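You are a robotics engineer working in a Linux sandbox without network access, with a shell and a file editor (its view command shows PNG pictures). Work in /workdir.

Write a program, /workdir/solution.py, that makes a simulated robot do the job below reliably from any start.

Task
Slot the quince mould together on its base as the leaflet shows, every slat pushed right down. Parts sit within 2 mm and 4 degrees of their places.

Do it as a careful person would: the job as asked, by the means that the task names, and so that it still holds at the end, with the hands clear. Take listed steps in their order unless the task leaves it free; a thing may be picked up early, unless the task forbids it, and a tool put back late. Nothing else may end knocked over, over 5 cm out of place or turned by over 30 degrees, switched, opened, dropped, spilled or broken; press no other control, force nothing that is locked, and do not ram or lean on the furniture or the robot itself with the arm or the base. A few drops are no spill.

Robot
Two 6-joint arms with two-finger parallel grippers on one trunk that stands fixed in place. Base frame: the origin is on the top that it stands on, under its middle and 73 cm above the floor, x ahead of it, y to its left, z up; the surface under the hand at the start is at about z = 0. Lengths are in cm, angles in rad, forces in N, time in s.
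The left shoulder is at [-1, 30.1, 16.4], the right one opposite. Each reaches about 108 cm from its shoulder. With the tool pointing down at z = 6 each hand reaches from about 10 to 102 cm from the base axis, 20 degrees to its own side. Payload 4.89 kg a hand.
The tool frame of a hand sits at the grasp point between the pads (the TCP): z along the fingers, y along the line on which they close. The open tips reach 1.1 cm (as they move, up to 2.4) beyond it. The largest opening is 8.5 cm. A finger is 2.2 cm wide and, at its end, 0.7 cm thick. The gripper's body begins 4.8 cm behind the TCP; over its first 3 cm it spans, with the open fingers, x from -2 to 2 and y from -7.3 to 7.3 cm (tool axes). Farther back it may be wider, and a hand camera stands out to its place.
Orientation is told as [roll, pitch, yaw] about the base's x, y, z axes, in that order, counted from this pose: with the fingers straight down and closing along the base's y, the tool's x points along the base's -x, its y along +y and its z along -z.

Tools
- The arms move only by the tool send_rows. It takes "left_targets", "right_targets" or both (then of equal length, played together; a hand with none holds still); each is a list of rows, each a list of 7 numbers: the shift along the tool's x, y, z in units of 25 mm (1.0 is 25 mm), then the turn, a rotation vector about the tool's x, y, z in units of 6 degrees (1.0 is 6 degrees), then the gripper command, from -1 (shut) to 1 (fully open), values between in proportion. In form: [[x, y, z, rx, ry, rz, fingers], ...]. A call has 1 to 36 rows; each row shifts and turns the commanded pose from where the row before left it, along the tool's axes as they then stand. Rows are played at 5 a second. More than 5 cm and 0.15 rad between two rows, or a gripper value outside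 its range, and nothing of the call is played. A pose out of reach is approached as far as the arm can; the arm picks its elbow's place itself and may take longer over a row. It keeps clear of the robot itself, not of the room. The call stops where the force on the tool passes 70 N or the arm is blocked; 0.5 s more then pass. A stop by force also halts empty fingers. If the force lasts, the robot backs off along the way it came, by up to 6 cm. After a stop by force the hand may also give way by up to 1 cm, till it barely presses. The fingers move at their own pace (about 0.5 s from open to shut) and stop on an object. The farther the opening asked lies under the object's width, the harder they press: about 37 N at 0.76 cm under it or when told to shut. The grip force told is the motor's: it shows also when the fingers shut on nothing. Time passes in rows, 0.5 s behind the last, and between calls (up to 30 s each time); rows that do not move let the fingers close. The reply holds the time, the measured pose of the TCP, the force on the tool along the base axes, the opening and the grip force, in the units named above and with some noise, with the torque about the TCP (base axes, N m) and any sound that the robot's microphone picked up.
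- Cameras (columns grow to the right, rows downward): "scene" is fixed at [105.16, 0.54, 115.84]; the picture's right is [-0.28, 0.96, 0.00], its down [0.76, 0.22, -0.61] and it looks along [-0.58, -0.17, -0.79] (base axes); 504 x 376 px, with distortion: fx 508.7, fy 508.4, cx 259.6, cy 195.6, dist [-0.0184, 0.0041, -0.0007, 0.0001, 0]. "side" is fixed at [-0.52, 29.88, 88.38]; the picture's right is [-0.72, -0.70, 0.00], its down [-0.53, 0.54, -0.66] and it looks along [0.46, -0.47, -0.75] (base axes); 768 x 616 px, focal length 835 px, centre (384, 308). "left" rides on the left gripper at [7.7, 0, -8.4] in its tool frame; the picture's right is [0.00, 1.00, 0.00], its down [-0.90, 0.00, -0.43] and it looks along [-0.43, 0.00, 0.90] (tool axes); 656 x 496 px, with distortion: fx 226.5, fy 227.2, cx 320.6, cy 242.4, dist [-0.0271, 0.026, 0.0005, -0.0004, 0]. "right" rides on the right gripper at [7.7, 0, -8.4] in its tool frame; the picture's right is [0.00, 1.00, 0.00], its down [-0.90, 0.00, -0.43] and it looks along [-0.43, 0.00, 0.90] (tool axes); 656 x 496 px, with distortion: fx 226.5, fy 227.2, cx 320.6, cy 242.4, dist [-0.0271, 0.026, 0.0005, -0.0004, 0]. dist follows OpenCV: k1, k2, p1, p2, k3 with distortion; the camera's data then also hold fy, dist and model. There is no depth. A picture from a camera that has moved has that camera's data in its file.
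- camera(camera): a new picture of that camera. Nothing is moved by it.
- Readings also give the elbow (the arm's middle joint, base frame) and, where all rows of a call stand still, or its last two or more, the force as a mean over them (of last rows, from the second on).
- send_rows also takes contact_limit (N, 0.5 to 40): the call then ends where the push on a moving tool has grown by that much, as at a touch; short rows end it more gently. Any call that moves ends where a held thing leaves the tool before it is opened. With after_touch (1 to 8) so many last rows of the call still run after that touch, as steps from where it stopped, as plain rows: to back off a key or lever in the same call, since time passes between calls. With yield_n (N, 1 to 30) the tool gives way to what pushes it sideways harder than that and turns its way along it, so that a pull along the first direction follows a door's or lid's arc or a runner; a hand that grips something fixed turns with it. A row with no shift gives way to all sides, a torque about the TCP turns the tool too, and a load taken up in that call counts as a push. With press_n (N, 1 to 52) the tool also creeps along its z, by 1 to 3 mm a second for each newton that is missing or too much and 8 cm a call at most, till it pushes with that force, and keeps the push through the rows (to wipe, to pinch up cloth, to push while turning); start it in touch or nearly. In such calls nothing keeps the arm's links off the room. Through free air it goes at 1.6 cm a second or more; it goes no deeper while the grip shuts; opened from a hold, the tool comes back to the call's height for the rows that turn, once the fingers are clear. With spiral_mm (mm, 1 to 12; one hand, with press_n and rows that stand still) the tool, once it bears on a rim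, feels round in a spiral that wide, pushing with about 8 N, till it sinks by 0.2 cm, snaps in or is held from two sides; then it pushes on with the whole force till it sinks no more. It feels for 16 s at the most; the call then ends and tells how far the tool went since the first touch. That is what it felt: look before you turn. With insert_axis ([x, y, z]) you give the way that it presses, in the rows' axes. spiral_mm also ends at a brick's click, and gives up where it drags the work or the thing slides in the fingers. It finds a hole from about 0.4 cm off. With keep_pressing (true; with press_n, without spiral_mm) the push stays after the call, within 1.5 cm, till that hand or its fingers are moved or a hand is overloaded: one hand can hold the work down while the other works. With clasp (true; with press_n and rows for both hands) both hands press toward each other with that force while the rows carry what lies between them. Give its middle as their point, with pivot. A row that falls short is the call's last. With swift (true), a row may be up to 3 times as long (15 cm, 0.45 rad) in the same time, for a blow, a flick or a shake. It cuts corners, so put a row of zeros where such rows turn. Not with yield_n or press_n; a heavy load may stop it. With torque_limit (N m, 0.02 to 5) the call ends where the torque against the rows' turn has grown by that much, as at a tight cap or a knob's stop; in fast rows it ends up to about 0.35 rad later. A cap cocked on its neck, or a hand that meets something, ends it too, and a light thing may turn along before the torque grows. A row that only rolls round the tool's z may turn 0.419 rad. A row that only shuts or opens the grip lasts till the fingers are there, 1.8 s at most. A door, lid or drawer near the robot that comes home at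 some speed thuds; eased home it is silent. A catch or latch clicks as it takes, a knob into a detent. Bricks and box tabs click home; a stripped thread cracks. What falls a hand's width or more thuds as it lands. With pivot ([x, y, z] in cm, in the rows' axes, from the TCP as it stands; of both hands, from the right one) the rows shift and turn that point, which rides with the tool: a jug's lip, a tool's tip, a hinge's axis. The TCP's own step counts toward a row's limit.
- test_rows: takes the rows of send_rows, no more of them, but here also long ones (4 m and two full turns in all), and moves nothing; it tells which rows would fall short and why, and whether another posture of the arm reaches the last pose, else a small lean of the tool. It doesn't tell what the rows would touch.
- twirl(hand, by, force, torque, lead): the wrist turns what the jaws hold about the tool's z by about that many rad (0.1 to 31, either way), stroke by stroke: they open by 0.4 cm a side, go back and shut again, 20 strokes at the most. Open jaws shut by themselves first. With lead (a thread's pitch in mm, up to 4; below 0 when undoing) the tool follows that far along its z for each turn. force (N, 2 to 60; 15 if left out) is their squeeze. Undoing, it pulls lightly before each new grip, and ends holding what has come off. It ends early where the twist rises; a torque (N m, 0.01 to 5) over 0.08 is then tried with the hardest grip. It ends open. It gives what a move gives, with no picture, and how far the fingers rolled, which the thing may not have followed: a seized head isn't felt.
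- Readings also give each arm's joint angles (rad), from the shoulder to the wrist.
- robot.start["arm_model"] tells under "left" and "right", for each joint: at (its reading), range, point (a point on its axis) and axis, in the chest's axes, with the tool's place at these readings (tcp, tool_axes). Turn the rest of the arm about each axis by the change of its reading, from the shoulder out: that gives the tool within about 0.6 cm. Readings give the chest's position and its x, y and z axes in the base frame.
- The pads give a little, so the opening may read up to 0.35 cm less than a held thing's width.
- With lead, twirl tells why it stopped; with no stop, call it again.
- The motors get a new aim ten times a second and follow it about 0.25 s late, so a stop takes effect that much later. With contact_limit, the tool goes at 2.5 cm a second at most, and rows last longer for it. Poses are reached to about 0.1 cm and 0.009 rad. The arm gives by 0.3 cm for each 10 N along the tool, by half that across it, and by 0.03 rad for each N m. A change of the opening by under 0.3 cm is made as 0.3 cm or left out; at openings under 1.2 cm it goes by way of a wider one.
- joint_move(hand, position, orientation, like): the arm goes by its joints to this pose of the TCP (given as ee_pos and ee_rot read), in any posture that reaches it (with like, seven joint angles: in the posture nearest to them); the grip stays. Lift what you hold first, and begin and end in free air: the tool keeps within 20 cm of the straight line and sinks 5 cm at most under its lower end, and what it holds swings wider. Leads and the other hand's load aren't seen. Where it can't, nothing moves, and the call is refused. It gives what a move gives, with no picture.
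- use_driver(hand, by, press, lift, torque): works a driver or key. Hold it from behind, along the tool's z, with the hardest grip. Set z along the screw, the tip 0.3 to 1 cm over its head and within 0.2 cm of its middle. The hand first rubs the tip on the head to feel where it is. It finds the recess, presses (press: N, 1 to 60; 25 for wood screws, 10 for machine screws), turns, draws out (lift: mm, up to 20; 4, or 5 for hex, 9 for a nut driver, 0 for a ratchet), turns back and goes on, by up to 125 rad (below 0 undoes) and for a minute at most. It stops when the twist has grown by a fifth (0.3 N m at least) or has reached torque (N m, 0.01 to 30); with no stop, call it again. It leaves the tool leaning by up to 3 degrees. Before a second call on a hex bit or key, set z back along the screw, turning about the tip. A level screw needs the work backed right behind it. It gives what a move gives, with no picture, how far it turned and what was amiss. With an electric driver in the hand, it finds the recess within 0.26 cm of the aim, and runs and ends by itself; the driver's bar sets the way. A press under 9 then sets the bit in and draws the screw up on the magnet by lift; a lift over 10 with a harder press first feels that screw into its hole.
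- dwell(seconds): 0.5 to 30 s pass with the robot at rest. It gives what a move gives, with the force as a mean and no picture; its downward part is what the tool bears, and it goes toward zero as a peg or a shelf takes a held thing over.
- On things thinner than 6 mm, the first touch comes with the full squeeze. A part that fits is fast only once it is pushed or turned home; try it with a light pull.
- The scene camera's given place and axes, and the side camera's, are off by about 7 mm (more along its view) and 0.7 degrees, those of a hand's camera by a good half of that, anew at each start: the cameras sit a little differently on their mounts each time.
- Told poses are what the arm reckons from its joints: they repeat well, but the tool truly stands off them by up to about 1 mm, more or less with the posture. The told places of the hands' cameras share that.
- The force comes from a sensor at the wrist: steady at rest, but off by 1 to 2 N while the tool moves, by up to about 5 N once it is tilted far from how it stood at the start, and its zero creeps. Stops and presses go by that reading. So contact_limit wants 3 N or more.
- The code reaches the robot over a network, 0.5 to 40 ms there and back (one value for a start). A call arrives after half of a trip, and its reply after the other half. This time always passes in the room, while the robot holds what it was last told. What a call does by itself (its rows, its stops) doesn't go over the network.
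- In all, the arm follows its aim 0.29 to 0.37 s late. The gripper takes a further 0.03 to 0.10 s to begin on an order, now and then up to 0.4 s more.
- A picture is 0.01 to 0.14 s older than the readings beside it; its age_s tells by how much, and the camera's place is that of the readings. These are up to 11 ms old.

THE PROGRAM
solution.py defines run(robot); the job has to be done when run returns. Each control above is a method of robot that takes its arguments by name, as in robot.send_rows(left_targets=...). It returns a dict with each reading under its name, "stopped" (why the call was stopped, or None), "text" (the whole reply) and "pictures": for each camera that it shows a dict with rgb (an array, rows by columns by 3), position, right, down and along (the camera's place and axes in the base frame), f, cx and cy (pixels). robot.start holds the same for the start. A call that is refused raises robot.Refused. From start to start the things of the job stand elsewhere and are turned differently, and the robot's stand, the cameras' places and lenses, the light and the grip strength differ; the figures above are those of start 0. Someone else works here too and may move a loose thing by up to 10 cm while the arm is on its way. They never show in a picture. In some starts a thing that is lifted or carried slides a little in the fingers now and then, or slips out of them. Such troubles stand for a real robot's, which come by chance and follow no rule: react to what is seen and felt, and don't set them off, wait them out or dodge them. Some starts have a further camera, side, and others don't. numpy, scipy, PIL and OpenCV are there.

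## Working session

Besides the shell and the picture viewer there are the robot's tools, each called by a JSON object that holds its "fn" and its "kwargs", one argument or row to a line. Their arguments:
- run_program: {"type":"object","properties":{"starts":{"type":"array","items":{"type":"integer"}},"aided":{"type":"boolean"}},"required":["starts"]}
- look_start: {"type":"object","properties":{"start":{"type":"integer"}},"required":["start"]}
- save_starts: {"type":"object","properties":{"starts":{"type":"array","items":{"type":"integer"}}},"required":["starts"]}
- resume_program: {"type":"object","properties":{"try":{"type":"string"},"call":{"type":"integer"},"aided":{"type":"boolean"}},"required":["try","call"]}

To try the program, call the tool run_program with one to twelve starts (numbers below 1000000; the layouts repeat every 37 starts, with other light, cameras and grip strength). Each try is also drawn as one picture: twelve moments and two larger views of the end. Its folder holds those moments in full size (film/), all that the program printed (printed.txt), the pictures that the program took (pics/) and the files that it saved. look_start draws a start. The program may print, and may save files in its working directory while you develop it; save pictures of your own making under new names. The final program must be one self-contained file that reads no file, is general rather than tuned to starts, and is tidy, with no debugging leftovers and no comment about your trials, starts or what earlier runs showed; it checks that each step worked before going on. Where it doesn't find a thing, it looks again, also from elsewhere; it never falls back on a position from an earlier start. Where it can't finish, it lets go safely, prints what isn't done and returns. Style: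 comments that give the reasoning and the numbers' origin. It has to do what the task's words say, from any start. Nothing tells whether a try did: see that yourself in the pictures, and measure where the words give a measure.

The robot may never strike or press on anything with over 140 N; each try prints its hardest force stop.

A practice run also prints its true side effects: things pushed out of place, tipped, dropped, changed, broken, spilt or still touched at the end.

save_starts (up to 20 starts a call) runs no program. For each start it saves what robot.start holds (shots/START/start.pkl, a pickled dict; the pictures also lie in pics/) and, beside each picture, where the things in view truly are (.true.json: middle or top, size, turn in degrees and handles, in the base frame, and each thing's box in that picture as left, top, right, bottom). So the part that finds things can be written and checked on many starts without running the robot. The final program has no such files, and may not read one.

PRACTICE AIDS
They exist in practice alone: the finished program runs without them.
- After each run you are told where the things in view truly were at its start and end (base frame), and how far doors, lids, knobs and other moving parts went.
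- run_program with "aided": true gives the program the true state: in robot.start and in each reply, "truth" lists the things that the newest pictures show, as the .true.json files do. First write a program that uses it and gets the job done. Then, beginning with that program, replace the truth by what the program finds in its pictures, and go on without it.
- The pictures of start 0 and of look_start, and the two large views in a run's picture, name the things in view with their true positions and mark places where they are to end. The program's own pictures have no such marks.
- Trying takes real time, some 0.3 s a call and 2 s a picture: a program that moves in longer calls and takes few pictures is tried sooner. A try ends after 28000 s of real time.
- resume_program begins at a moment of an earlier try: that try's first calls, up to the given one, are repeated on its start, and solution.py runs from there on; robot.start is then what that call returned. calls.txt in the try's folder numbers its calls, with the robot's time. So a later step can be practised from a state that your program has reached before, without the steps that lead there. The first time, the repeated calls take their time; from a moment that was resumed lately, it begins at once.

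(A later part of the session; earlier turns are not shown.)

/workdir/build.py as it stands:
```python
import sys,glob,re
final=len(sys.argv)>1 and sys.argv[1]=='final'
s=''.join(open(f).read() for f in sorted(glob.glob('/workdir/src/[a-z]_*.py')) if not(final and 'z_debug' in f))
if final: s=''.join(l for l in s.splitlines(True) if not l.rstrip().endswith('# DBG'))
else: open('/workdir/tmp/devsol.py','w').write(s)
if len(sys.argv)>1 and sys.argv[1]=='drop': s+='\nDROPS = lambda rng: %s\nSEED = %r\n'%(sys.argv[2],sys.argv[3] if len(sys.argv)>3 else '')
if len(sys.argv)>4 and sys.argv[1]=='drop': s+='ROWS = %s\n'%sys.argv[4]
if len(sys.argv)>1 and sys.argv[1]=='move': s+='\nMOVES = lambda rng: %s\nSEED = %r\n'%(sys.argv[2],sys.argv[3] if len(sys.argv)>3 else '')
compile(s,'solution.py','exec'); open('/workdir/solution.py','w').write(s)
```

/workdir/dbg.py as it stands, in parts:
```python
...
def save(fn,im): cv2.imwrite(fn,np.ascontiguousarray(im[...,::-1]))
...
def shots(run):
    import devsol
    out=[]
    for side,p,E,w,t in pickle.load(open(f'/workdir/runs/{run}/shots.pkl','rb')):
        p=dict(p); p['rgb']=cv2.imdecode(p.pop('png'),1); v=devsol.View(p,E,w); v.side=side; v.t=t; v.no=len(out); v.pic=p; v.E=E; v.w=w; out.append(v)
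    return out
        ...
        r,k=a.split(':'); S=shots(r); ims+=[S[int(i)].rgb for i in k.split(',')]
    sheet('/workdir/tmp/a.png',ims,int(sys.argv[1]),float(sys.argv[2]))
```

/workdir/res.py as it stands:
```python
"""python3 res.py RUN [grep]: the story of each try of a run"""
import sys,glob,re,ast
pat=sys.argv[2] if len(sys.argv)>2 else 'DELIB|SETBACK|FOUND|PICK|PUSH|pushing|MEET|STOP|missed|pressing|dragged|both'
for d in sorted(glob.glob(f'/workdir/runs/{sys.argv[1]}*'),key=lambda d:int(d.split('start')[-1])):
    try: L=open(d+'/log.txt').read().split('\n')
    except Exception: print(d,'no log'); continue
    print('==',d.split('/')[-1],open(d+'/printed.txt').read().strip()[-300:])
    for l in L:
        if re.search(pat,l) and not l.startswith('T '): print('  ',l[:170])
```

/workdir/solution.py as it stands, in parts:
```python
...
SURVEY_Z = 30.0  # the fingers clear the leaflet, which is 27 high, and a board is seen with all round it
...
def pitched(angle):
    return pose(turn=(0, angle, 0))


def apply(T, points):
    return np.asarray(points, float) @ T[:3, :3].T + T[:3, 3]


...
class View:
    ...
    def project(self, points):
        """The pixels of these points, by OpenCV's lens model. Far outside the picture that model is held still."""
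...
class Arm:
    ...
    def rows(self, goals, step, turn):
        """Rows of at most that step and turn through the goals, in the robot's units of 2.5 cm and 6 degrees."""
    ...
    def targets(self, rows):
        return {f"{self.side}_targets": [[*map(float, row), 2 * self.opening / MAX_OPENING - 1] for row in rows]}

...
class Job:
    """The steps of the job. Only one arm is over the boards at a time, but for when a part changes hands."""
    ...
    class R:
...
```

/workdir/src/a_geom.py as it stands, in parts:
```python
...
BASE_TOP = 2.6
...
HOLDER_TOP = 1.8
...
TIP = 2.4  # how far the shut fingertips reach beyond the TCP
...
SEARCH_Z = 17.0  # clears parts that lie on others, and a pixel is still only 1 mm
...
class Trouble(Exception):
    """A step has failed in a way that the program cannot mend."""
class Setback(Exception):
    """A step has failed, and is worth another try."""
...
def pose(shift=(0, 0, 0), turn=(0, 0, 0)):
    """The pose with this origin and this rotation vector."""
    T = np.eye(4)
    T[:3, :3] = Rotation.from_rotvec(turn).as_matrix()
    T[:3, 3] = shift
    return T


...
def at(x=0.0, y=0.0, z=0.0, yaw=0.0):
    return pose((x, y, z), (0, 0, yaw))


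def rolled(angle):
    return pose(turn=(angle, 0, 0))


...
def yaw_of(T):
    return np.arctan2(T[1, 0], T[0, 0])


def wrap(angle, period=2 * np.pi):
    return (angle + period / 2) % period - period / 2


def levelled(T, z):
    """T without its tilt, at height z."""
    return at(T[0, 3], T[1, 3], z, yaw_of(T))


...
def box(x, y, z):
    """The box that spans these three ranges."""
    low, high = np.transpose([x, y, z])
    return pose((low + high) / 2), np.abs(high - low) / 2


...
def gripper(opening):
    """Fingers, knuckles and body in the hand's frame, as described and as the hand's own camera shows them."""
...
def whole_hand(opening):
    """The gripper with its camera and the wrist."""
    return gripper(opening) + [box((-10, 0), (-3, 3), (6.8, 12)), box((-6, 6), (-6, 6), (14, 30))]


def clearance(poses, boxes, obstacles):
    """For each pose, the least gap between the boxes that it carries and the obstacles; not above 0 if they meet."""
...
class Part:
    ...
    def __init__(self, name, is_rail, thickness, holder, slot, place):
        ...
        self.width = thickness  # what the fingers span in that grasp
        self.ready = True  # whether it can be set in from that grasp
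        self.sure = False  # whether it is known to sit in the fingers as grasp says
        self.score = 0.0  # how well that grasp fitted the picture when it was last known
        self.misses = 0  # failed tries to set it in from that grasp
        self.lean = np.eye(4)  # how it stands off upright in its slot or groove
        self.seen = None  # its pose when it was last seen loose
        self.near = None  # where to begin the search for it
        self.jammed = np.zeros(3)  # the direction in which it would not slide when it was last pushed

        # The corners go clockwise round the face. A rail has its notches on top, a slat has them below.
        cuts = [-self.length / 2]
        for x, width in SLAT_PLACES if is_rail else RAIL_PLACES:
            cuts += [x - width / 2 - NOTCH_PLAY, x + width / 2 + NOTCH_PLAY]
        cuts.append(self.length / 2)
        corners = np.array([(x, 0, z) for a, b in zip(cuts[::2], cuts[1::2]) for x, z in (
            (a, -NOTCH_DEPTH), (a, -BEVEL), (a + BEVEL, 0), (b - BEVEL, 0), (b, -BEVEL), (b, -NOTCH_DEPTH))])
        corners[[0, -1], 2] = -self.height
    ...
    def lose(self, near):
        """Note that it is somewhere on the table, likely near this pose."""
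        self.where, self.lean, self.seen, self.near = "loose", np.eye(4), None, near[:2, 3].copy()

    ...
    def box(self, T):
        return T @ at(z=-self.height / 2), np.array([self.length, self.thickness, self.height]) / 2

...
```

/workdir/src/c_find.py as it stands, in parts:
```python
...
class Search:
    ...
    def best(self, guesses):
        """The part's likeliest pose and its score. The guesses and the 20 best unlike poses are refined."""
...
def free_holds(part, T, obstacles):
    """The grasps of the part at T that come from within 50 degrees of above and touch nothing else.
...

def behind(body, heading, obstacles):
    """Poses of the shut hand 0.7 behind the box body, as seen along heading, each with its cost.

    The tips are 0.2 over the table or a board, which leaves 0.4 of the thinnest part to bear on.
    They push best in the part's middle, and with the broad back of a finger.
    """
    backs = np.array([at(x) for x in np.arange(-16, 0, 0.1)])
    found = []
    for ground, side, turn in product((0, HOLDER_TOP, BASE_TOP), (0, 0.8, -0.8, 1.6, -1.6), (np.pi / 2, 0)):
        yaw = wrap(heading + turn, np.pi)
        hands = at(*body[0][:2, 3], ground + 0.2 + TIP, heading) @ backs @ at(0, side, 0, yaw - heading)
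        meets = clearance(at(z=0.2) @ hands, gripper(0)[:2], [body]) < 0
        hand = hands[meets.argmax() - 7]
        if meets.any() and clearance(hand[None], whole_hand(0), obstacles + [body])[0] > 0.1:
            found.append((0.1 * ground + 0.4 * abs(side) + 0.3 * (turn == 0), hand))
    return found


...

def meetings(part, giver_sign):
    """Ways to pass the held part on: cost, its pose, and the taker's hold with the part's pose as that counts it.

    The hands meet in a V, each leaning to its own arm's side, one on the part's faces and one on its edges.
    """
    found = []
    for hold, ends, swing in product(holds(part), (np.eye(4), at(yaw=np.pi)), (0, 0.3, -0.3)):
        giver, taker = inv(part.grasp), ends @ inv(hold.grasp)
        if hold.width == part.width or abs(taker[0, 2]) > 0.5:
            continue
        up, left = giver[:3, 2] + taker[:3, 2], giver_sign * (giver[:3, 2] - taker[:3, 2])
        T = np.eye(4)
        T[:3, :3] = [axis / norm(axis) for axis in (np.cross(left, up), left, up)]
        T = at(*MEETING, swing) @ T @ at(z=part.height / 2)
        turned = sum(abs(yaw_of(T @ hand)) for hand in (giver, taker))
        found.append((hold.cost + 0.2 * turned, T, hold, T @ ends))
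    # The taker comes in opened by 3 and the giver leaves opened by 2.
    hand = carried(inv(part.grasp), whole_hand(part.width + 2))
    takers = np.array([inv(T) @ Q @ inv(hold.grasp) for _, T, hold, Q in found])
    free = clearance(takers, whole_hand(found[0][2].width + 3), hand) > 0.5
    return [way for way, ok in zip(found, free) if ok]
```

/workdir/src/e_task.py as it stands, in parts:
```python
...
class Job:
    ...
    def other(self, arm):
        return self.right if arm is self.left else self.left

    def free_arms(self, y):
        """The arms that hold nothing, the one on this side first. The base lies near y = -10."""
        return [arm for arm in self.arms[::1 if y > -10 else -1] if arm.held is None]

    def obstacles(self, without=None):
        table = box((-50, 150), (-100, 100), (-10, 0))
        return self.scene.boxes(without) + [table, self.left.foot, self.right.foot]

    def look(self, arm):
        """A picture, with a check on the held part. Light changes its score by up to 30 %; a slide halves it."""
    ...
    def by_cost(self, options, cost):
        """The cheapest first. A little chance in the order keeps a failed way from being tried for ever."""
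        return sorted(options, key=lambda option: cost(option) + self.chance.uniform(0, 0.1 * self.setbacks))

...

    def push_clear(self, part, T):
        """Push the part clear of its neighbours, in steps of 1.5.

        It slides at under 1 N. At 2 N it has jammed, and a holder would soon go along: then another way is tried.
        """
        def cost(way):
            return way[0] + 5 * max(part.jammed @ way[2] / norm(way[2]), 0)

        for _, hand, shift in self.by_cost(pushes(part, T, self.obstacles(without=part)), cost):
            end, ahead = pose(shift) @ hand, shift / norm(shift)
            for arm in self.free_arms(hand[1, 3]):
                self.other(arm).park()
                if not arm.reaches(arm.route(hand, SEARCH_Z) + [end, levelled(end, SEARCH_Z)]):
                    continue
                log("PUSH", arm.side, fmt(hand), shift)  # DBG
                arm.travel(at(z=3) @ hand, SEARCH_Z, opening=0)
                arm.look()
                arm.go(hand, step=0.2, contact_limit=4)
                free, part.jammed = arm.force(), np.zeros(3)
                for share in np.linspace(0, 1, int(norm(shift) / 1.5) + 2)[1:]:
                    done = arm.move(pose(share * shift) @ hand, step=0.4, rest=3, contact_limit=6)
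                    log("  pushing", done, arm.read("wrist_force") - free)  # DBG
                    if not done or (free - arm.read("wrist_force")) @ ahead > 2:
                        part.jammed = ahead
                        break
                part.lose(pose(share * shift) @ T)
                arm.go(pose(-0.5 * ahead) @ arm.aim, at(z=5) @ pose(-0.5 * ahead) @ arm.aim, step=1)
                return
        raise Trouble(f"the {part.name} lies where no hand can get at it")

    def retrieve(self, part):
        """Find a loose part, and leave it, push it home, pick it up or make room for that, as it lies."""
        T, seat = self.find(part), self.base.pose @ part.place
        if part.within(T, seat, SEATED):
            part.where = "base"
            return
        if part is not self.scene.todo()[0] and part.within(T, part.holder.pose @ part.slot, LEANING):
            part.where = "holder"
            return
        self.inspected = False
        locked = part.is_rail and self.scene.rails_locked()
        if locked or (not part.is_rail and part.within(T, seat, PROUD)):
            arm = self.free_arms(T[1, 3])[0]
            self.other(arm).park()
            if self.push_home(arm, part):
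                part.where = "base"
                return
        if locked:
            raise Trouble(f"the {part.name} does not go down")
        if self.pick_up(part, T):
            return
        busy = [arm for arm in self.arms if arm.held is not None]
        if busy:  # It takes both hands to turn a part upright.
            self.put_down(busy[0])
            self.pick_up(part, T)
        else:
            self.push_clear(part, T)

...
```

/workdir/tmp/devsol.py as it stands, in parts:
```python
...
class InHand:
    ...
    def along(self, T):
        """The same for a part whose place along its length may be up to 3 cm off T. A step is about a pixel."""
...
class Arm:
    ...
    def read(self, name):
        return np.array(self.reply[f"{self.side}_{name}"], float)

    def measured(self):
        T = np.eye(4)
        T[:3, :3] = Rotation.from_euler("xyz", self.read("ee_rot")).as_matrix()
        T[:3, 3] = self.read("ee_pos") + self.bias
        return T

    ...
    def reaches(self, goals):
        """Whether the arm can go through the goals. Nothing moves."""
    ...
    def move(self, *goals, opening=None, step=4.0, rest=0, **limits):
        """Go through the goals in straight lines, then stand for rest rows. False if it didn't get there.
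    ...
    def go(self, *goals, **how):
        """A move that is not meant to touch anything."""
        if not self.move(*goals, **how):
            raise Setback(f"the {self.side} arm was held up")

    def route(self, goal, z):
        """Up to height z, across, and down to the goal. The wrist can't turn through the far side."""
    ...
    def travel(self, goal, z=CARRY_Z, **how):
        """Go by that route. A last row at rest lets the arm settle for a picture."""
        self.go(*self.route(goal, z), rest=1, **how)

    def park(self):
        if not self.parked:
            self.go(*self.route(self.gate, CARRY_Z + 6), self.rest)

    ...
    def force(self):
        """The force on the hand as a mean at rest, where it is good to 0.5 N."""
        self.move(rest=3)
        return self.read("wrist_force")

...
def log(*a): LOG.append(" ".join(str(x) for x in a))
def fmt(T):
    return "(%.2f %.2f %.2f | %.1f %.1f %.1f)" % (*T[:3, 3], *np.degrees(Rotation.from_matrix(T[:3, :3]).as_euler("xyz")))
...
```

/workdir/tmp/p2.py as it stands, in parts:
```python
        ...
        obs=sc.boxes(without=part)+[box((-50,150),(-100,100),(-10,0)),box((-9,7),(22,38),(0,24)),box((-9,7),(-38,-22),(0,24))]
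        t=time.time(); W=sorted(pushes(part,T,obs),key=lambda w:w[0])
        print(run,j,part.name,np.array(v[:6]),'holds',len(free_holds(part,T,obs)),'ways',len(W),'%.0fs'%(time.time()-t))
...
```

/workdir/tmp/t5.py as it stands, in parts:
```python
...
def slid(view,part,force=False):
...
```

```bash
cd /workdir && cat > tmp/ed.py <<'E'
import sys; sys.path.insert(0,'tmp'); from sub import sub
s=open('src/c_find.py').read()
old=s[s.index('def behind(body, heading, obstacles):'):s.index('def meetings(')]
new='''# The shut fingertips slide a part from behind it or, where there is no room for that, by pressing on it.
Slide = namedtuple("Slide", "cost hand on_top shift")


def slide_starts(body, heading, obstacles):
    """Where the shut hand may begin to slide the box body along heading, the cheapest first.

    Behind it, the tips begin 0.7 away and 0.2 over the table or a board, which leaves 0.4 of the thinnest part
    to bear on. They push best in the middle. On top of it they hold with only half their push, and may slip.
    """
    middle, half = body
    up = np.argmax(np.abs(middle[2, :3]))
    top = middle[:3, 3] + middle[:3, up] * half[up] * np.sign(middle[2, up])
    backs = np.array([at(x) for x in np.arange(-16, 0, 0.1)])
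    found = []
    for cost, yaw in ((0, wrap(heading + np.pi / 2, np.pi)), (0.3, wrap(heading, np.pi))):
        found.append(Slide(cost + 2.5, at(*top, yaw) @ at(z=0.3 + TIP), True, None))
        for ground, side in product((0, HOLDER_TOP, BASE_TOP), (0, 0.8, -0.8, 1.6, -1.6)):
            hands = at(*middle[:2, 3], ground + 0.2 + TIP, heading) @ backs @ at(0, side, 0, yaw - heading)
            meets = clearance(at(z=0.2) @ hands, gripper(0)[:2], [body]) < 0
            hand = hands[meets.argmax() - 7]
            if meets.any() and clearance(hand[None], whole_hand(0), obstacles + [body])[0] > 0.1:
                found.append(Slide(cost + 0.1 * ground + 0.4 * abs(side), hand, False, None))
    return sorted(found, key=lambda start: start.cost)


def slides(part, T, obstacles):
    """All ways to slide the part at T into the open, lengthwise or sideways."""
    body = part.box(T)
    flat = at(*body[0][:2, 3], part.thickness / 2, yaw_of(T)) @ rolled(np.pi / 2) @ at(z=part.height / 2)
    found = []
    for heading in yaw_of(T) + np.arange(4) * np.pi / 2:
        ahead, starts = at(yaw=heading)[:3, 0], slide_starts(body, heading, obstacles)
        for distance in (3, 5.5, 8, 11, 14):
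            way = np.array([pose(s * ahead) for s in np.linspace(0, distance + 0.7, 12)])
            starts = [start for start in starts if clearance(way @ start.hand, whole_hand(0), obstacles).min() > 0]
            # The part touches things already, so what counts is that it goes no deeper into any of them.
            gaps = [np.minimum(clearance(way, [body], [thing]), 0) for thing in obstacles]
            if not starts or any(gap.min() < gap[0] - 0.5 for gap in gaps):
                break
            # A part that leans on a board comes down flat only once its middle is past that board.
            after = free_holds(part, pose(distance * ahead) @ T, obstacles)
            after = after or free_holds(part, pose(max(distance - part.length / 2 + 2, 0) * ahead) @ flat, obstacles)
            # If no slide frees it, the longest is best. Nearer to the robot than 20, the hands reach it badly.
            cost = min(hold.cost for hold, _, _ in after) + 0.15 * distance if after else 9 - 0.1 * distance
            cost += 0.2 * max(20 - T[0, 3] - distance * ahead[0], 0)
            found += [start._replace(cost=start.cost + cost, shift=way[-1, :3, 3]) for start in starts]
    return found


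'''
sub('c_find.py',old,new)
s=open('src/e_task.py').read()
old=s[s.index('    def push_clear(self, part, T):'):s.index('    def retrieve(')]
new='''    def make_room(self, part, T):
        """Slide the part clear of its neighbours, but not in a way that has failed to move it from here."""
        def cost(way):
            return way.cost + 4 * sum(norm(place - T[:3, 3]) < 1.5 and on_top == way.on_top and ahead @ way.shift > 2
                                      for place, on_top, ahead in part.slid)

        for way in self.by_cost(slides(part, T, self.obstacles(without=part)), cost)[:60]:
            end = pose(way.shift) @ way.hand
            for arm in self.free_arms(end[1, 3]):
                self.other(arm).park()
                if arm.reaches(arm.route(way.hand, SEARCH_Z) + [end, levelled(end, SEARCH_Z)]):
                    log("SLIDE", arm.side, way.on_top, fmt(way.hand), way.shift, round(cost(way), 1))  # DBG
                    part.slid.append((T[:3, 3], way.on_top, way.shift / norm(way.shift)))
                    part.lose(pose(self.slide(arm, way)) @ T)
                    return
        raise Trouble(f"the {part.name} lies where no hand can get at it")

    @staticmethod
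    def slide(arm, way):
        """Slide a part in steps of 1.5, and tell how far the hand went.

        A part slides at under 1 N, and 4 N on top of it add 2. With 1 N more it has jammed, and a
        board would soon be pushed along.
        """
        steps, ahead = int(norm(way.shift) / 1.5) + 1, way.shift / norm(way.shift)
        arm.travel(at(z=3) @ way.hand, SEARCH_Z, opening=0)
        arm.look()
        free = arm.force()
        if arm.move(at(z=-1.0 * way.on_top) @ way.hand, step=0.2, contact_limit=4) == way.on_top:
            raise Setback("a loose part does not lie as it seemed to")
        how, most = ({"press_n": 4}, 4) if way.on_top else ({"contact_limit": 6}, 2)
        for _ in range(steps):
            done = arm.move(pose(way.shift / steps) @ arm.aim, step=0.3, rest=3, **how)
            log("  sliding", done, arm.read("wrist_force") - free)  # DBG
            if not done or (free - arm.read("wrist_force")) @ ahead > most:
                break
        arm.aim = arm.measured()
        gone = (arm.aim - way.hand)[:3, 3]
        arm.go(pose((0, 0, 0.5) - 0.5 * ahead) @ arm.aim, pose((0, 0, 5) - 0.5 * ahead) @ arm.aim, step=1)
        return gone

'''
sub('e_task.py',old,new)
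sub('e_task.py','self.push_clear(part, T)','self.make_room(part, T)')
sub('a_geom.py','''        self.jammed = np.zeros(3)  # the direction in which it would not slide when it was last pushed
''','''        self.slid = []  # each try to slide it: where it lay, whether from on top, and which way
''')
E
python3 tmp/ed.py; sed -i 's/PUSH|pushing/SLIDE|sliding/' res.py; sed -i 's/PUSH/SLIDE/g; s/W=sorted(pushes(part,T,obs),key=lambda w:w\[0\])/W=sorted(slides(part,T,obs),key=lambda w:w[0])/; s/for c,h,sh in W\[:1\]+\[w for w in W if w\[2\]@W\[0\]\[2\]<0.5\*norm(w\[2\])\*norm(W\[0\]\[2\])\]\[:1\]: print(.*/for c,h,o,sh in W[:1]+[w for w in W if w[3]@W[0][3]<0.5*norm(w[3])*norm(W[0][3])][:1]: print("     %.1f"%c,o,fmt(h),sh[:2])/; s/n>7/n>3/' tmp/p2.py; python3 tmp/p2.py 034_start74 034_start75 034_start76 034_start77 021_start0 2>&1 | cut -c1-150; wc -l tmp/bench_t2.txt
```

```text
034_start74 2 first thin slat [  33.1   -24.68    0.23   91.3     0.9  -178.8 ] holds 0 ways 30 5s
     3.2 False (42.40 -24.49 2.60 | 0.0 0.0 1.2) [-8.698 -0.182]
     9.0 False (23.80 -24.87 2.60 | 0.0 0.0 1.2) [3.699 0.077]
034_start74 6 first thin slat [  38.29  -12.45    5.84 -141.6     5.3   -86.1 ] holds 0 ways 16 6s
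     6.9 True (36.91 -12.71 10.30 | 0.0 0.0 3.9) [ 0.422 -6.186]
     7.9 True (36.91 -12.71 10.30 | 0.0 0.0 3.9) [-1.    14.666]
034_start74 8 first thin slat [ 34.24  -5.8    4.62 171.8   -0.4   90.4 ] holds 0 ways 24 10s
     6.3 True (33.92 -5.82 9.55 | 0.0 0.0 0.4) [-0.061  8.7  ]
     7.2 True (33.92 -5.82 9.55 | 0.0 0.0 0.4) [  0.103 -14.7  ]
034_start75 2 first thin slat [  32.81  -29.39    3.67   35.5     0.3  -168.9 ] holds 0 ways 42 7s
     2.3 False (42.38 -28.33 5.20 | 0.0 0.0 -78.9) [-8.537 -1.675]
     4.3 True (32.55 -28.11 8.20 | 0.0 0.0 11.1) [ 0.712 -3.631]
034_start75 3 first thin slat [ 32.9  -37.41   3.04  -1.3    0.5   14.9 ] holds 0 ways 32 8s
     1.9 False (41.48 -33.47 4.40 | 0.0 0.0 14.9) [-5.992 -1.594]
     3.0 True (32.91 -37.36 7.99 | 0.0 0.0 14.9) [-0.951  3.576]
034_start75 5 first thin slat [  31.16  -30.78    1.98   87.3    -0.5  -165.5 ] holds 0 ways 35 7s
     2.1 False (39.97 -28.50 4.40 | 0.0 0.0 -75.5) [-6.003 -1.552]
     8.9 False (22.16 -33.11 4.40 | 0.0 0.0 14.5) [6.003 1.552]
034_start76 0 middle rail [ 33.22   7.18   2.69 -74.6    0.2  179.8 ] holds 0 ways 10 7s
     5.0 True (33.22 7.26 5.68 | 0.0 0.0 89.8) [-8.7   0.03]
034_start76 1 middle rail [  32.72    7.14    2.52  -67.4     1.7  -179.8 ] holds 0 ways 10 6s
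     5.4 True (32.71 7.26 5.50 | 0.0 0.0 -89.8) [-8.7  -0.03]
034_start76 2 middle rail [ 32.7    7.28   2.65 -74.8    0.4  179.7 ] holds 0 ways 10 6s
     5.0 True (32.70 7.36 5.64 | 0.0 0.0 89.7) [-8.7    0.046]
034_start77 0 first thin slat [  35.25  -25.35    2.51   76.2    -0.   -174.5 ] holds 0 ways 37 6s
     2.5 False (44.51 -24.46 4.40 | 0.0 0.0 5.5) [-6.171 -0.594]
     9.2 False (25.99 -26.24 4.40 | 0.0 0.0 5.5) [3.683 0.355]
034_start77 1 first thin slat [  32.24  -25.71    2.46   83.2     3.3  -172.9 ] holds 0 ways 83 6s
     1.8 False (41.77 -24.52 4.40 | 0.0 0.0 -82.9) [-3.672 -0.457]
     8.9 False (23.01 -26.86 4.40 | 0.0 0.0 7.1) [6.152 0.766]
034_start77 2 first thin slat [  29.43  -25.99    2.2  -108.9   -10.8     7.1 ] holds 0 ways 69 5s
     2.4 False (38.86 -24.82 4.40 | 0.0 0.0 -82.9) [-3.672 -0.457]
021_start0 0 middle rail [32.88  6.34  1.38 58.5   0.1   2.5 ] holds 0 ways 10 6s
     10.3 True (32.87 6.50 4.34 | 0.0 0.0 -87.5) [-14.686  -0.641]
021_start0 1 middle rail [32.43  6.34  1.17 67.1  -0.2   2.2 ] holds 0 ways 10 6s
     10.4 True (32.42 6.46 4.15 | 0.0 0.0 -87.8) [-14.689  -0.564]
021_start0 4 middle rail [  32.34    6.48    0.72  -77.5     0.   -177.8 ] holds 0 ways 10 6s
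     10.4 True (32.34 6.54 3.71 | 0.0 0.0 -87.8) [-11.691  -0.449]
38 tmp/bench_t2.txt
```

```bash
cd /workdir && cat > tmp/ed.py <<'E'
import sys; sys.path.insert(0,'tmp'); from sub import sub
sub('c_find.py','''    for cost, yaw in ((0, wrap(heading + np.pi / 2, np.pi)), (0.3, wrap(heading, np.pi))):
        found.append(Slide(cost + 2.5, at(*top, yaw) @ at(z=0.3 + TIP), True, None))
''','''    for yaw in wrap(heading + np.array([0, np.pi / 2]), np.pi):
        found.append(Slide(2.5 + 0.2 * abs(yaw), at(*top, yaw) @ at(z=0.3 + TIP), True, None))
''')
sub('c_find.py','''Slide(cost + 0.1 * ground + 0.4 * abs(side), hand''','''Slide(0.1 * ground + 0.4 * abs(side) + 0.2 * abs(yaw), hand''')
sub('c_find.py','''along heading, the cheapest first.''','''along heading.''')
sub('c_find.py','''    return sorted(found, key=lambda start: start.cost)
''','''    return found
''')
sub('c_find.py','''            if not starts or any(gap.min() < gap[0] - 0.5 for gap in gaps):
                break
''','''            if not starts or any(gap.min() < gap[0] - 0.5 for gap in gaps):
                if distance == 3:  # As a last resort, a nudge may unhook a notch that has caught on a corner.
                    found += [start._replace(cost=start.cost + 11, shift=distance * ahead) for start in starts]
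                break
''')
E
python3 tmp/ed.py; python3 tmp/p2.py 034_start76 | cut -c1-150; python3 build.py drop "rng.sample(range(7),2)" c7a "(3,7)"; sleep 500; wc -l tmp/bench_t2.txt
```

```text
034_start76 0 middle rail [ 33.22   7.18   2.69 -74.6    0.2  179.8 ] holds 0 ways 43 6s
     5.0 True (33.22 7.26 5.68 | 0.0 0.0 -0.2) [-8.7   0.03]
     11.0 False (19.92 7.23 2.60 | 0.0 0.0 -0.2) [ 3.   -0.01]
034_start76 1 middle rail [  32.72    7.14    2.52  -67.4     1.7  -179.8 ] holds 0 ways 29 6s
     5.4 True (32.71 7.26 5.50 | 0.0 0.0 0.2) [-8.7  -0.03]
     11.0 False (19.42 7.09 2.60 | 0.0 0.0 0.2) [3.   0.01]
034_start76 2 middle rail [ 32.7    7.28   2.65 -74.8    0.4  179.7 ] holds 0 ways 41 6s
     5.0 True (32.70 7.36 5.64 | 0.0 0.0 -0.3) [-8.7    0.046]
     11.0 False (19.40 7.35 2.60 | 0.0 0.0 -0.3) [ 3.    -0.016]
76 tmp/bench_t2.txt
```

{"fn": "run_program", "kwargs": {
  "starts": [74,75,76,77,79],
  "aided": true
}}

```text
start 74: the program ran to its end; ended at 953 s after 675 calls; force stops 0; side effects: none; picture: runs/036_start74/film.png
truly, at the start (base frame, cm): mould base middle [35.1, -8.9, 1.3], turned -87.0 degrees; side rail middle [32.6, 21.2, 3.4], turned 0.0 degrees; middle rail middle [32.6, 16.4, 3.4], turned 0.0 degrees; side rail middle [32.6, 11.6, 3.4], turned 0.0 degrees; end slat middle [34.3, -29.6, 3.1], turned 0.0 degrees; thin slat middle [34.4, -34.4, 3.1], turned 0.0 degrees; thin slat middle [34.4, -39.2, 3.1], turned 0.0 degrees; end slat middle [34.4, -44.0, 3.1], turned 0.0 degrees; mould leaflet middle [55.5, -10.0, 13.3], turned -90.0 degrees; slat holder middle [34.4, -36.8, 0.9], turned -90.0 degrees; rail holder middle [32.6, 16.4, 0.9], turned -90.0 degrees
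truly, at the end (base frame, cm): mould base middle [34.9, -8.8, 1.3], turned -88.0 degrees; side rail middle [40.4, -8.6, 4.5], turned -88.0 degrees; middle rail middle [34.4, -8.8, 4.5], turned -88.0 degrees; side rail middle [29.8, -9.0, 4.5], turned -88.0 degrees; end slat middle [34.3, -29.5, 3.1], turned 0.0 degrees; thin slat middle [19.4, -24.6, 0.3], turned 0.0 degrees; thin slat middle [34.4, -39.2, 3.1], turned 0.0 degrees; end slat middle [34.4, -44.0, 3.1], turned 0.0 degrees; slat holder middle [34.4, -36.7, 0.9], turned -90.0 degrees
Not done: the first thin slat lies where no hand can get at it. Not in place: first thin slat, second thin slat, first end slat, second end slat.

start 75: the program ran to its end; ended at 608 s after 388 calls; force stops 0; side effects: none; picture: runs/036_start75/film.png
truly, at the start (base frame, cm): mould base middle [34.0, -6.6, 1.3], turned -82.0 degrees; side rail middle [32.6, 21.2, 3.4], turned 0.0 degrees; middle rail middle [32.6, 16.4, 3.4], turned 0.0 degrees; side rail middle [32.6, 11.6, 3.4], turned 0.0 degrees; end slat middle [32.4, -28.1, 3.1], turned 11.0 degrees; thin slat middle [33.3, -32.8, 3.1], turned 11.0 degrees; thin slat middle [34.2, -37.5, 3.1], turned 11.0 degrees; end slat middle [35.1, -42.3, 3.1], turned 11.0 degrees; mould leaflet middle [56.2, -12.1, 13.3], turned -91.0 degrees; slat holder middle [33.8, -35.2, 0.9], turned -79.0 degrees; rail holder middle [32.6, 16.4, 0.9], turned -90.0 degrees
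truly, at the end (base frame, cm): mould base middle [34.0, -6.5, 1.3], turned -82.0 degrees; side rail middle [39.5, -5.8, 4.5], turned -82.0 degrees; middle rail middle [34.0, -6.5, 4.5], turned -82.0 degrees; side rail middle [28.4, -7.3, 4.5], turned -82.0 degrees; end slat middle [32.4, -27.9, 3.1], turned 11.0 degrees; thin slat middle [20.0, -33.5, 1.4], turned 12.0 degrees; thin slat middle [34.2, -37.5, 3.1], turned 11.0 degrees; end slat middle [35.1, -42.3, 3.1], turned 11.0 degrees; slat holder middle [33.8, -35.2, 0.9], turned -79.0 degrees
Not done: the first thin slat lies where no hand can get at it. Not in place: first thin slat, second thin slat, first end slat, second end slat.

start 76: the program ran to its end; ended at 545 s after 318 calls; force stops 0; side effects: none; picture: runs/036_start76/film.png
truly, at the start (base frame, cm): mould base middle [34.3, -6.3, 1.3], turned -89.0 degrees; side rail middle [32.6, 21.2, 3.4], turned 0.0 degrees; middle rail middle [32.6, 16.4, 3.4], turned 0.0 degrees; side rail middle [32.6, 11.6, 3.4], turned 0.0 degrees; end slat middle [33.4, -27.7, 3.1], turned -10.0 degrees; thin slat middle [32.6, -32.4, 3.1], turned -10.0 degrees; thin slat middle [31.8, -37.2, 3.1], turned -10.0 degrees; end slat middle [31.0, -41.9, 3.1], turned -10.0 degrees; mould leaflet middle [55.7, -9.3, 13.3], turned -90.0 degrees; rail holder middle [32.6, 16.4, 0.9], turned -90.0 degrees
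truly, at the end (base frame, cm): mould base middle [34.3, -6.2, 1.3], turned -89.0 degrees; side rail middle [39.9, -6.1, 4.5], turned -89.0 degrees; middle rail middle [34.3, -6.2, 4.5], turned -89.0 degrees; side rail middle [28.7, -6.3, 4.5], turned -89.0 degrees; end slat middle [34.1, 3.1, 4.9], turned 1.0 degrees; thin slat middle [34.2, -3.1, 4.9], turned 1.0 degrees; thin slat middle [34.4, -9.3, 4.9], turned 1.0 degrees; end slat middle [34.4, -15.5, 4.9], turned 1.0 degrees; slat holder middle [32.2, -34.8, 0.9], turned -100.0 degrees

start 77: the program ran to its end; ended at 580 s after 378 calls; force stops 0; side effects: none; picture: runs/036_start77/film.png
truly, at the start (base frame, cm): mould base middle [33.7, -8.5, 1.3], turned 69.0 degrees; side rail middle [37.1, 21.4, 3.4], turned 2.0 degrees; middle rail middle [37.2, 16.6, 3.4], turned 2.0 degrees; side rail middle [37.4, 11.8, 3.4], turned 2.0 degrees; end slat middle [37.1, -28.6, 3.1], turned 3.0 degrees; thin slat middle [37.4, -33.3, 3.1], turned 3.0 degrees; thin slat middle [37.6, -38.1, 3.1], turned 3.0 degrees; end slat middle [37.9, -42.9, 3.1], turned 3.0 degrees; mould leaflet middle [61.4, -8.5, 13.3], turned -89.0 degrees; slat holder middle [37.5, -35.7, 0.9], turned -87.0 degrees; rail holder middle [37.2, 16.6, 0.9], turned -88.0 degrees
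truly, at the end (base frame, cm): mould base middle [33.7, -8.6, 1.3], turned 69.0 degrees; side rail middle [28.5, -6.6, 4.5], turned 69.0 degrees; middle rail middle [33.7, -8.6, 4.5], turned 69.0 degrees; side rail middle [38.9, -10.6, 4.5], turned 69.0 degrees; end slat middle [37.4, -28.8, 3.1], turned 3.0 degrees; thin slat middle [22.7, -24.9, 0.3], turned 3.0 degrees; thin slat middle [37.9, -38.5, 3.1], turned 3.0 degrees; end slat middle [38.2, -43.3, 3.1], turned 3.0 degrees; slat holder middle [37.8, -36.1, 0.9], turned -87.0 degrees
Not done: the first thin slat lies where no hand can get at it. Not in place: first thin slat, second thin slat, first end slat, second end slat.

start 79: the program ran to its end; ended at 613 s after 354 calls; force stops 0; side effects: none; picture: runs/036_start79/film.png
truly, at the start (base frame, cm): mould base middle [34.2, -10.3, 1.3], turned -104.0 degrees; side rail middle [37.6, 21.2, 3.4], turned 0.0 degrees; middle rail middle [37.6, 16.4, 3.4], turned 0.0 degrees; side rail middle [37.6, 11.6, 3.4], turned 0.0 degrees; end slat middle [38.7, -30.2, 3.1], turned -2.0 degrees; thin slat middle [38.5, -35.0, 3.1], turned -2.0 degrees; thin slat middle [38.3, -39.8, 3.1], turned -2.0 degrees; end slat middle [38.1, -44.6, 3.1], turned -2.0 degrees; mould leaflet middle [60.5, -10.0, 13.3], turned -90.0 degrees; rail holder middle [37.6, 16.4, 0.9], turned -90.0 degrees; slat holder middle [38.4, -37.4, 0.9], turned -92.0 degrees
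truly, at the end (base frame, cm): mould base middle [34.2, -10.3, 1.3], turned -104.0 degrees; side rail middle [28.7, -9.0, 4.5], turned 76.0 degrees; middle rail middle [34.2, -10.4, 4.5], turned 76.0 degrees; side rail middle [39.6, -11.8, 4.5], turned 76.0 degrees; end slat middle [31.8, -19.4, 4.9], turned -14.0 degrees; thin slat middle [33.4, -13.4, 4.9], turned -14.0 degrees; thin slat middle [34.9, -7.4, 4.9], turned -14.0 degrees; end slat middle [36.5, -1.3, 4.9], turned -14.0 degrees; slat holder middle [38.4, -37.4, 0.9], turned -92.0 degrees
```

```bash
cd /workdir && for s in 74 75 77; do echo "== $s"; grep -E "SETBACK|FOUND|PICK|SLIDE|sliding|STOP|NOTE|no reach" runs/036_start$s/log.txt | sed -n '/thin slat slipped/,$p' | awk '/no reach/{n++; if(n>5) next} !/no reach/{n=0} {print}' | cut -c1-150 | head -42; done
```

```text
== 74
SETBACK Setback('the first thin slat slipped out of the fingers')
FOUND first thin slat [59, 60, 61, 62, 63, 64] (33.51 -24.68 0.21 | 91.8 0.7 -179.9) 0.112
SLIDE right False (42.81 -24.67 2.60 | 0.0 0.0 0.1) [-11.7    -0.011  -0.   ] 3.3
  sliding True [ 0.1 -0.1  0.5]
  sliding True [ 0.9 -0.4 -0.5]
  sliding True [ 0.1 -0.6 -0.1]
  sliding True [-0.6 -0.5  0.1]
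  sliding False [ 1.4 -0.5  0.6]
FOUND first thin slat [66, 67, 68, 69, 70, 71] (27.16 -24.61 0.11 | -91.2 0.1 -0.5) 0.154
SLIDE right False (36.46 -24.70 2.60 | 0.0 0.0 -0.5) [-3.7    0.036  0.   ] 2.1
  sliding False [0.9 0.3 0.5]
FOUND first thin slat [73, 74, 75, 76, 77, 78] (26.85 -24.57 0.13 | 91.2 -0.1 179.6) 0.166
  no reach right (21.25 -24.54 17.00 | 0.0 0.0 -0.4) (row 4: the arm would meet the robot's body; short by 2.9 cm and 0.0 r
  no reach left (21.25 -24.54 17.00 | 0.0 0.0 -0.4) (row 11: the arm would meet the other arm; short by 8.9 cm and 0.0 rad
  no reach right (21.25 -25.34 17.00 | 0.0 0.0 -0.4) (row 7: the arm would meet the robot's body; short by 4.1 cm and 0.0 r
  no reach left (21.25 -25.34 17.00 | 0.0 0.0 -0.4) (row 11: the arm would meet the other arm; short by 9.5 cm and 0.0 rad
  no reach right (23.75 -24.55 17.00 | 0.0 0.0 -0.4) (row 7: the arm would meet the robot's body; short by 2.9 cm and 0.0 r
SLIDE right True (26.85 -24.56 3.13 | 0.0 0.0 -0.4) [ 3.7   -0.023  0.   ] 4.6
  sliding True [-2.2 -0.6  6.5]
  sliding True [-6.4 -0.6  5. ]
FOUND first thin slat [80, 81, 82, 83, 84, 85] (28.95 -24.56 0.10 | -90.3 0.4 0.2) 0.136
SLIDE right True (28.95 -24.56 3.10 | 0.0 0.0 0.2) [-3.7   -0.011  0.   ] 4.7
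  sliding True [ 1.  -0.7  3.1]
  sliding True [-1.3  0.3  7.9]
  sliding True [ 0.6 -0.2  3.4]
FOUND first thin slat [87, 88, 89, 90, 91, 92] (25.20 -24.57 0.12 | 87.8 -0.3 180.0) 0.173
  no reach right (19.60 -24.57 17.00 | 0.0 0.0 -0.0) (row 4: the arm would meet the robot's body; short by 4.2 cm and 0.0 r
  no reach left (19.60 -24.57 17.00 | 0.0 0.0 -0.0) (row 10: the arm would meet the other arm; short by 0.9 cm and 0.0 rad
SLIDE right False (34.50 -23.78 2.60 | 0.0 0.0 -0.0) [-3.7    0.002  0.   ] 2.4
SETBACK Setback('a loose part does not lie as it seemed to')
FOUND first thin slat [94, 95, 96, 97, 98, 99] (25.21 -24.55 0.11 | -88.8 0.3 0.2) 0.171
  no reach right (19.61 -24.56 17.00 | 0.0 0.0 0.2) (row 4: the arm would meet the robot's body; short by 4.1 cm and 0.0 r
  no reach left (19.61 -24.56 17.00 | 0.0 0.0 0.2) (row 10: the arm would meet the other arm; short by 0.9 cm and 0.0 rad
  no reach right (19.61 -23.76 17.00 | 0.0 0.0 0.2) (row 8: the arm would meet the robot's body; short by 2.7 cm and 0.0 r
  no reach left (19.61 -23.76 17.00 | 0.0 0.0 0.2) (row 11: the arm would meet the other arm; short by 9.2 cm and 0.0 rad
  no reach right (19.61 -25.36 17.00 | 0.0 0.0 0.2) (row 7: the arm would meet the robot's body; short by 5.0 cm and 0.0 r
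SLIDE right True (25.21 -24.55 3.11 | 0.0 0.0 0.2) [3.7  0.01 0.  ] 4.6
  sliding True [-1.6  0.   4.3]
  sliding True [-2.8  0.   7.2]
  sliding True [-2.  -0.6  7.1]
FOUND first thin slat [101, 102, 103, 104, 105, 106] (28.92 -24.50 0.10 | 90.2 -0.3 -179.9) 0.139
  no reach right (28.32 -24.51 17.00 | 0.0 0.0 0.1) (row 5: the arm would meet the robot's body; short by 6.9 cm and 0.0 r
== 75
SETBACK Setback('the first thin slat slipped out of the fingers')
FOUND first thin slat [55, 56, 57, 58, 59, 60] (32.84 -29.42 3.83 | 34.5 0.3 -168.4) 0.036
FOUND first thin slat [61, 62, 63, 64, 65, 66] (32.86 -29.49 3.68 | 37.2 0.1 -168.8) 0.101
SLIDE right False (42.14 -28.46 4.40 | 0.0 0.0 11.2) [-8.534 -1.693 -0.   ] 2.3
  sliding True [ 0.3 -0.1 -0.1]
  sliding True [-0.1  0.  -0.2]
  sliding True [-0.1  0.1 -0.8]
  sliding True [ 0.   0.1 -0.5]
  sliding True [ 0.1  0.  -0.3]
  sliding True [-0.2  0.3 -0.9]
FOUND first thin slat [68, 69, 70, 71, 72, 73] (25.31 -32.42 2.03 | -89.0 -0.6 11.5) 0.131
  no reach left (21.77 -33.14 2.57 | -1.0 0.6 -168.5) (row 11: the arm would meet the other arm; short by 0.4 cm and 0.017 r
  no reach left (22.95 -32.91 2.58 | -1.0 0.6 -168.5) (row 12: the arm would meet the other arm; short by 7.7 cm and 0.279 r
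  no reach left (22.95 -32.92 3.28 | -1.0 0.6 -168.5) (row 12: the arm would meet the other arm; short by 7.7 cm and 0.279 r
  no reach left (21.77 -33.16 3.27 | -1.0 0.6 -168.5) (row 11: the arm would meet the other arm; short by 0.5 cm and 0.017 r
  no reach right (21.77 -33.14 2.57 | -1.0 0.6 -168.5) (row 9: the arm would meet the robot's body; short by 0.8 cm and 0.105
SLIDE right False (34.42 -30.57 4.40 | 0.0 0.0 11.5) [-3.626 -0.735  0.   ] 2.7
  sliding True [-0.4  0.7  0.2]
  sliding True [-0.2  0.6 -0.4]
  sliding True [-0.9  0.1 -0.4]
FOUND first thin slat [75, 76, 77, 78, 79, 80] (22.42 -33.01 1.60 | 89.1 11.1 -168.4) 0.168
  no reach right (22.34 -32.62 17.00 | 0.0 0.0 -78.4) (row 6: the arm would meet the robot's body; short by 7.1 cm and 0.0 r
  no reach left (22.34 -32.62 17.00 | 0.0 0.0 -78.4) (row 11: the arm would meet the other arm; short by 9.0 cm and 0.157 r
  no reach right (21.55 -32.78 17.00 | 0.0 0.0 -78.4) (row 7: the arm would meet the robot's body; short by 2.3 cm and 0.122
  no reach left (21.55 -32.78 17.00 | 0.0 0.0 -78.4) (row 11: the arm would meet the other arm; short by 9.6 cm and 0.175 r
  no reach right (20.77 -32.94 17.00 | 0.0 0.0 -78.4) (row 7: the arm would meet the robot's body; short by 4.2 cm and 0.244
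SLIDE right False (31.43 -31.16 4.40 | 0.0 0.0 11.6) [-2.939 -0.604 -0.   ] 11.2
  sliding True [0.5 0.1 0.1]
  sliding True [-0.2 -0.2  0.2]
  sliding True [ 0.1 -0.1  0.4]
FOUND first thin slat [82, 83, 84, 85, 86] (20.14 -33.46 1.36 | 88.2 8.9 -168.4) 0.147
  no reach right (22.92 -32.92 3.00 | 1.8 8.3 12.2) (row 4: the arm would meet the robot's body; short by 1.8 cm and 0.0 r
  no reach left (23.33 -32.87 3.97 | -1.8 8.9 -168.4) (row 11: the arm would meet the other arm; short by 1.7 cm and 0.07 ra
  no reach left (22.92 -32.92 3.00 | -1.8 -8.3 -167.8) (row 13: the arm would meet the other arm; short by 3.0 cm and 0.0 rad
  no reach left (22.85 -32.95 3.49 | -1.8 -8.3 -167.8) (row 13: the arm would meet the other arm; short by 7.8 cm and 0.0 rad
  no reach left (22.82 -32.96 3.64 | -1.8 -8.3 -167.8) (row 13: the arm would meet the other arm; short by 7.6 cm and 0.0 rad
== 77
SETBACK Setback('the first thin slat slipped out of the fingers')
FOUND first thin slat [35, 36, 37, 38, 39, 40] (36.94 -25.72 1.55 | -133.4 0.2 3.5) 0.112
SLIDE right False (46.22 -25.16 4.40 | 0.0 0.0 3.5) [-8.684 -0.524  0.   ] 5.2
  sliding True [-0.1  0.  -0.5]
  sliding True [ 0.3 -0.4 -0.3]
  sliding True [-0.4  0.3 -0.5]
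  sliding True [ 0.8  0.1 -0.2]
  sliding True [ 0.3 -0.2  0.2]
  sliding True [ 0.1  0.3 -0.4]
FOUND first thin slat [42, 43, 44, 45, 46, 47] (29.00 -25.95 1.44 | -130.8 0.2 3.3) 0.124
  no reach right (25.56 -28.57 3.53 | 49.2 0.2 3.3) (row 3: the arm would meet the robot's body; short by 5.2 cm and 0.262
  no reach right (25.52 -28.04 3.07 | 49.2 0.2 3.3) (row 3: the arm would meet the robot's body; short by 5.0 cm and 0.262
  no reach left (25.56 -28.57 3.53 | 49.2 0.2 3.3) (row 10: the arm would meet the other arm; short by 4.6 cm and 0.052 r
  no reach left (25.52 -28.04 3.07 | 49.2 0.2 3.3) (row 10: the arm would meet the other arm; short by 4.3 cm and 0.052 r
  no reach right (25.56 -28.57 3.53 | -49.2 -0.2 -176.7) (row 12: the arm would meet the robot's body; short by 0.8 cm and 0.14
SLIDE right True (28.99 -25.75 4.36 | 0.0 0.0 3.3) [3.694 0.214 0.   ] 4.6
  sliding True [-1.8  1.2  3. ]
  sliding True [-1.2  1.   1.6]
  sliding True [-1.9  1.1  3. ]
FOUND first thin slat [49, 50, 51, 52, 53, 54] (29.54 -26.15 1.42 | -129.6 -0.1 3.1) 0.141
  no reach right (23.95 -26.46 17.00 | 0.0 0.0 3.1) (row 4: the arm would meet the robot's body; short by 2.9 cm and 0.0 r
  no reach left (23.95 -26.46 17.00 | 0.0 0.0 3.1) (row 11: the arm would meet the other arm; short by 6.4 cm and 0.0 rad
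SLIDE right False (38.83 -25.65 4.40 | 0.0 0.0 3.1) [-3.695 -0.201  0.   ] 2.3
  sliding True [-0.6  0.  -0.5]
  sliding True [-0.2  0.   0. ]
  sliding True [ 0.3  0.6 -0.1]
FOUND first thin slat [56, 57, 58, 59, 60, 61] (26.41 -25.13 1.01 | -117.7 0.0 3.2) 0.148
SLIDE right False (35.74 -25.41 4.40 | 0.0 0.0 3.2) [-3.694 -0.205  0.   ] 2.6
  sliding True [-0.1  0.3 -0.3]
  sliding True [ 1.1 -0.1 -0.5]
  sliding True [ 0.7  0.  -0.5]
FOUND first thin slat [63, 64, 65, 66, 67, 68] (25.61 -24.91 0.06 | -92.1 -0.4 3.0) 0.192
  no reach right (21.91 -25.09 17.00 | 0.0 0.0 3.0) (row 6: the arm would meet the robot's body; short by 2.2 cm and 0.0 r
  no reach left (21.91 -25.09 17.00 | 0.0 0.0 3.0) (row 11: the arm would meet the other arm; short by 2.4 cm and 0.0 rad
  no reach right (21.91 -25.09 17.00 | 0.0 0.0 -87.0) (row 10: the arm would meet the robot's body; short by 2.2 cm and 0.0 
  no reach left (21.91 -25.09 17.00 | 0.0 0.0 -87.0) (row 11: the arm would meet the other arm; short by 0.4 cm and 0.017 r
  no reach right (19.41 -25.23 17.00 | 0.0 0.0 3.0) (row 9: the arm would meet the robot's body; short by 4.7 cm and 0.0 r
SLIDE right False (34.63 -25.24 2.60 | 0.0 0.0 -87.0) [-3.695 -0.195  0.   ] 6.7
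  sliding True [ 0.2 -0.2 -0.3]
  sliding True [ 0.3 -0.4 -0.6]
  sliding True [ 0.6 -0.2 -0.3]
FOUND first thin slat [70, 71, 72, 73, 74, 75] (22.71 -25.04 0.03 | -91.2 -0.0 2.8) 0.222
```

```bash
cd /workdir && python3 build.py && cat >> solution.py <<'E'

def run(robot):
    job = Job(robot); L, R = job.arms
    for arm in job.arms: arm.travel(arm.rest, SURVEY_Z + 8, opening=0)
    def short(arm, goals):
        t = robot.test_rows(**arm.targets(arm.rows(goals, 10, 0.4)))["text"]
        return "." if "short" not in t else "o" if "other arm" in t else "b" if "body" in t else "x"
    def table(arm, tag, poses):
        print(tag)
        for y in (-18, -24, -30, -36, -42):
            print("  ", y, "  ".join("".join(short(arm, arm.route(at(x, y, 2.6) @ Q, SEARCH_Z)) for Q in poses) for x in (12, 16, 20, 24, 28)))
    yaws = [at(yaw=a) for a in (-2.6, -1.4, 0, 1.4)]
    table(R, "right, lean 0 .15 .3 .5", [pitched(a) for a in (0, 0.15, 0.3, 0.5)])
    for park in (at(52, -52, 30), at(52, -52, 48), at(42, -68, 30), at(28, -78, 30), at(28, -78, 48)):
        R.go(park); table(L, "left, yaws; right at " + fmt(park) + str(R.read("elbow")), yaws)
    for c in ("scene",): cv2.imwrite("far_%s.png" % c, robot.camera(camera=c)["pictures"][c]["rgb"][..., ::-1])
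E
cat > tmp/v4.py <<'E'
import sys; sys.path.insert(0,'/workdir'); sys.path.insert(0,'/workdir/tmp')
from dbg import *; from devsol import *
v=shots('036_start74')[65]; im=cv2.resize(v.rgb.astype(np.uint8),None,fx=2,fy=2,interpolation=cv2.INTER_CUBIC)
im=(255*(im/255.)**0.6).astype(np.uint8)
for z in range(-2,7):
    for y in range(-7,8):
        p=v.project(apply(v.hand,[(-1.0,y,z)]))[0]*2+0.5; cv2.circle(im,tuple(p.astype(int)),3,(255,0,0) if y%2==0 else (255,255,0),-1)
    cv2.putText(im,str(z),tuple((v.project(apply(v.hand,[(-1.0,7.3,z)]))[0]*2).astype(int)),0,0.7,(0,0,255),2)
save('/workdir/tmp/a.png',im[480:]); print(v.w)
E
python3 tmp/v4.py; wc -l tmp/bench_t2.txt; grep -v ^ok tmp/bench_t2.txt | cut -c1-170
```

```text
0.0
105 tmp/bench_t2.txt
BAD 030_start13:1 second side rail [38.9 -7.4  4.5] yaw -88 tilt 10 s 0.101 true 0.086 far 0.101 gap 10.6 dist 9 ([26.7, -8.0, 4.5], -88.0, 14) 34s 390M
BAD 030_start14:2 middle rail [65.9 19.7  2.1] yaw 89 tilt 48 s 0.028 true -1.000 far 0.028 gap 36.2 dist 23 ([32.8, -6.5, 4.5], -87.0, 12) 26s 379M
BAD 034_start74:4 first thin slat [53.1  0.7  7. ] yaw -18 tilt 112 s 0.031 true -1.000 far 0.031 gap 5.5 dist 14 ([31.1, -24.8, 0.3], 1.0, 90) 19s 360M
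BAD 034_start74:8 first thin slat [33.7 -7.7  6.2] yaw -89 tilt 160 s 0.030 true -1.000 far 0.030 gap -0.5 dist 13 ([30.0, -24.8, 0.3], 1.0, 90) 18s 372M
```

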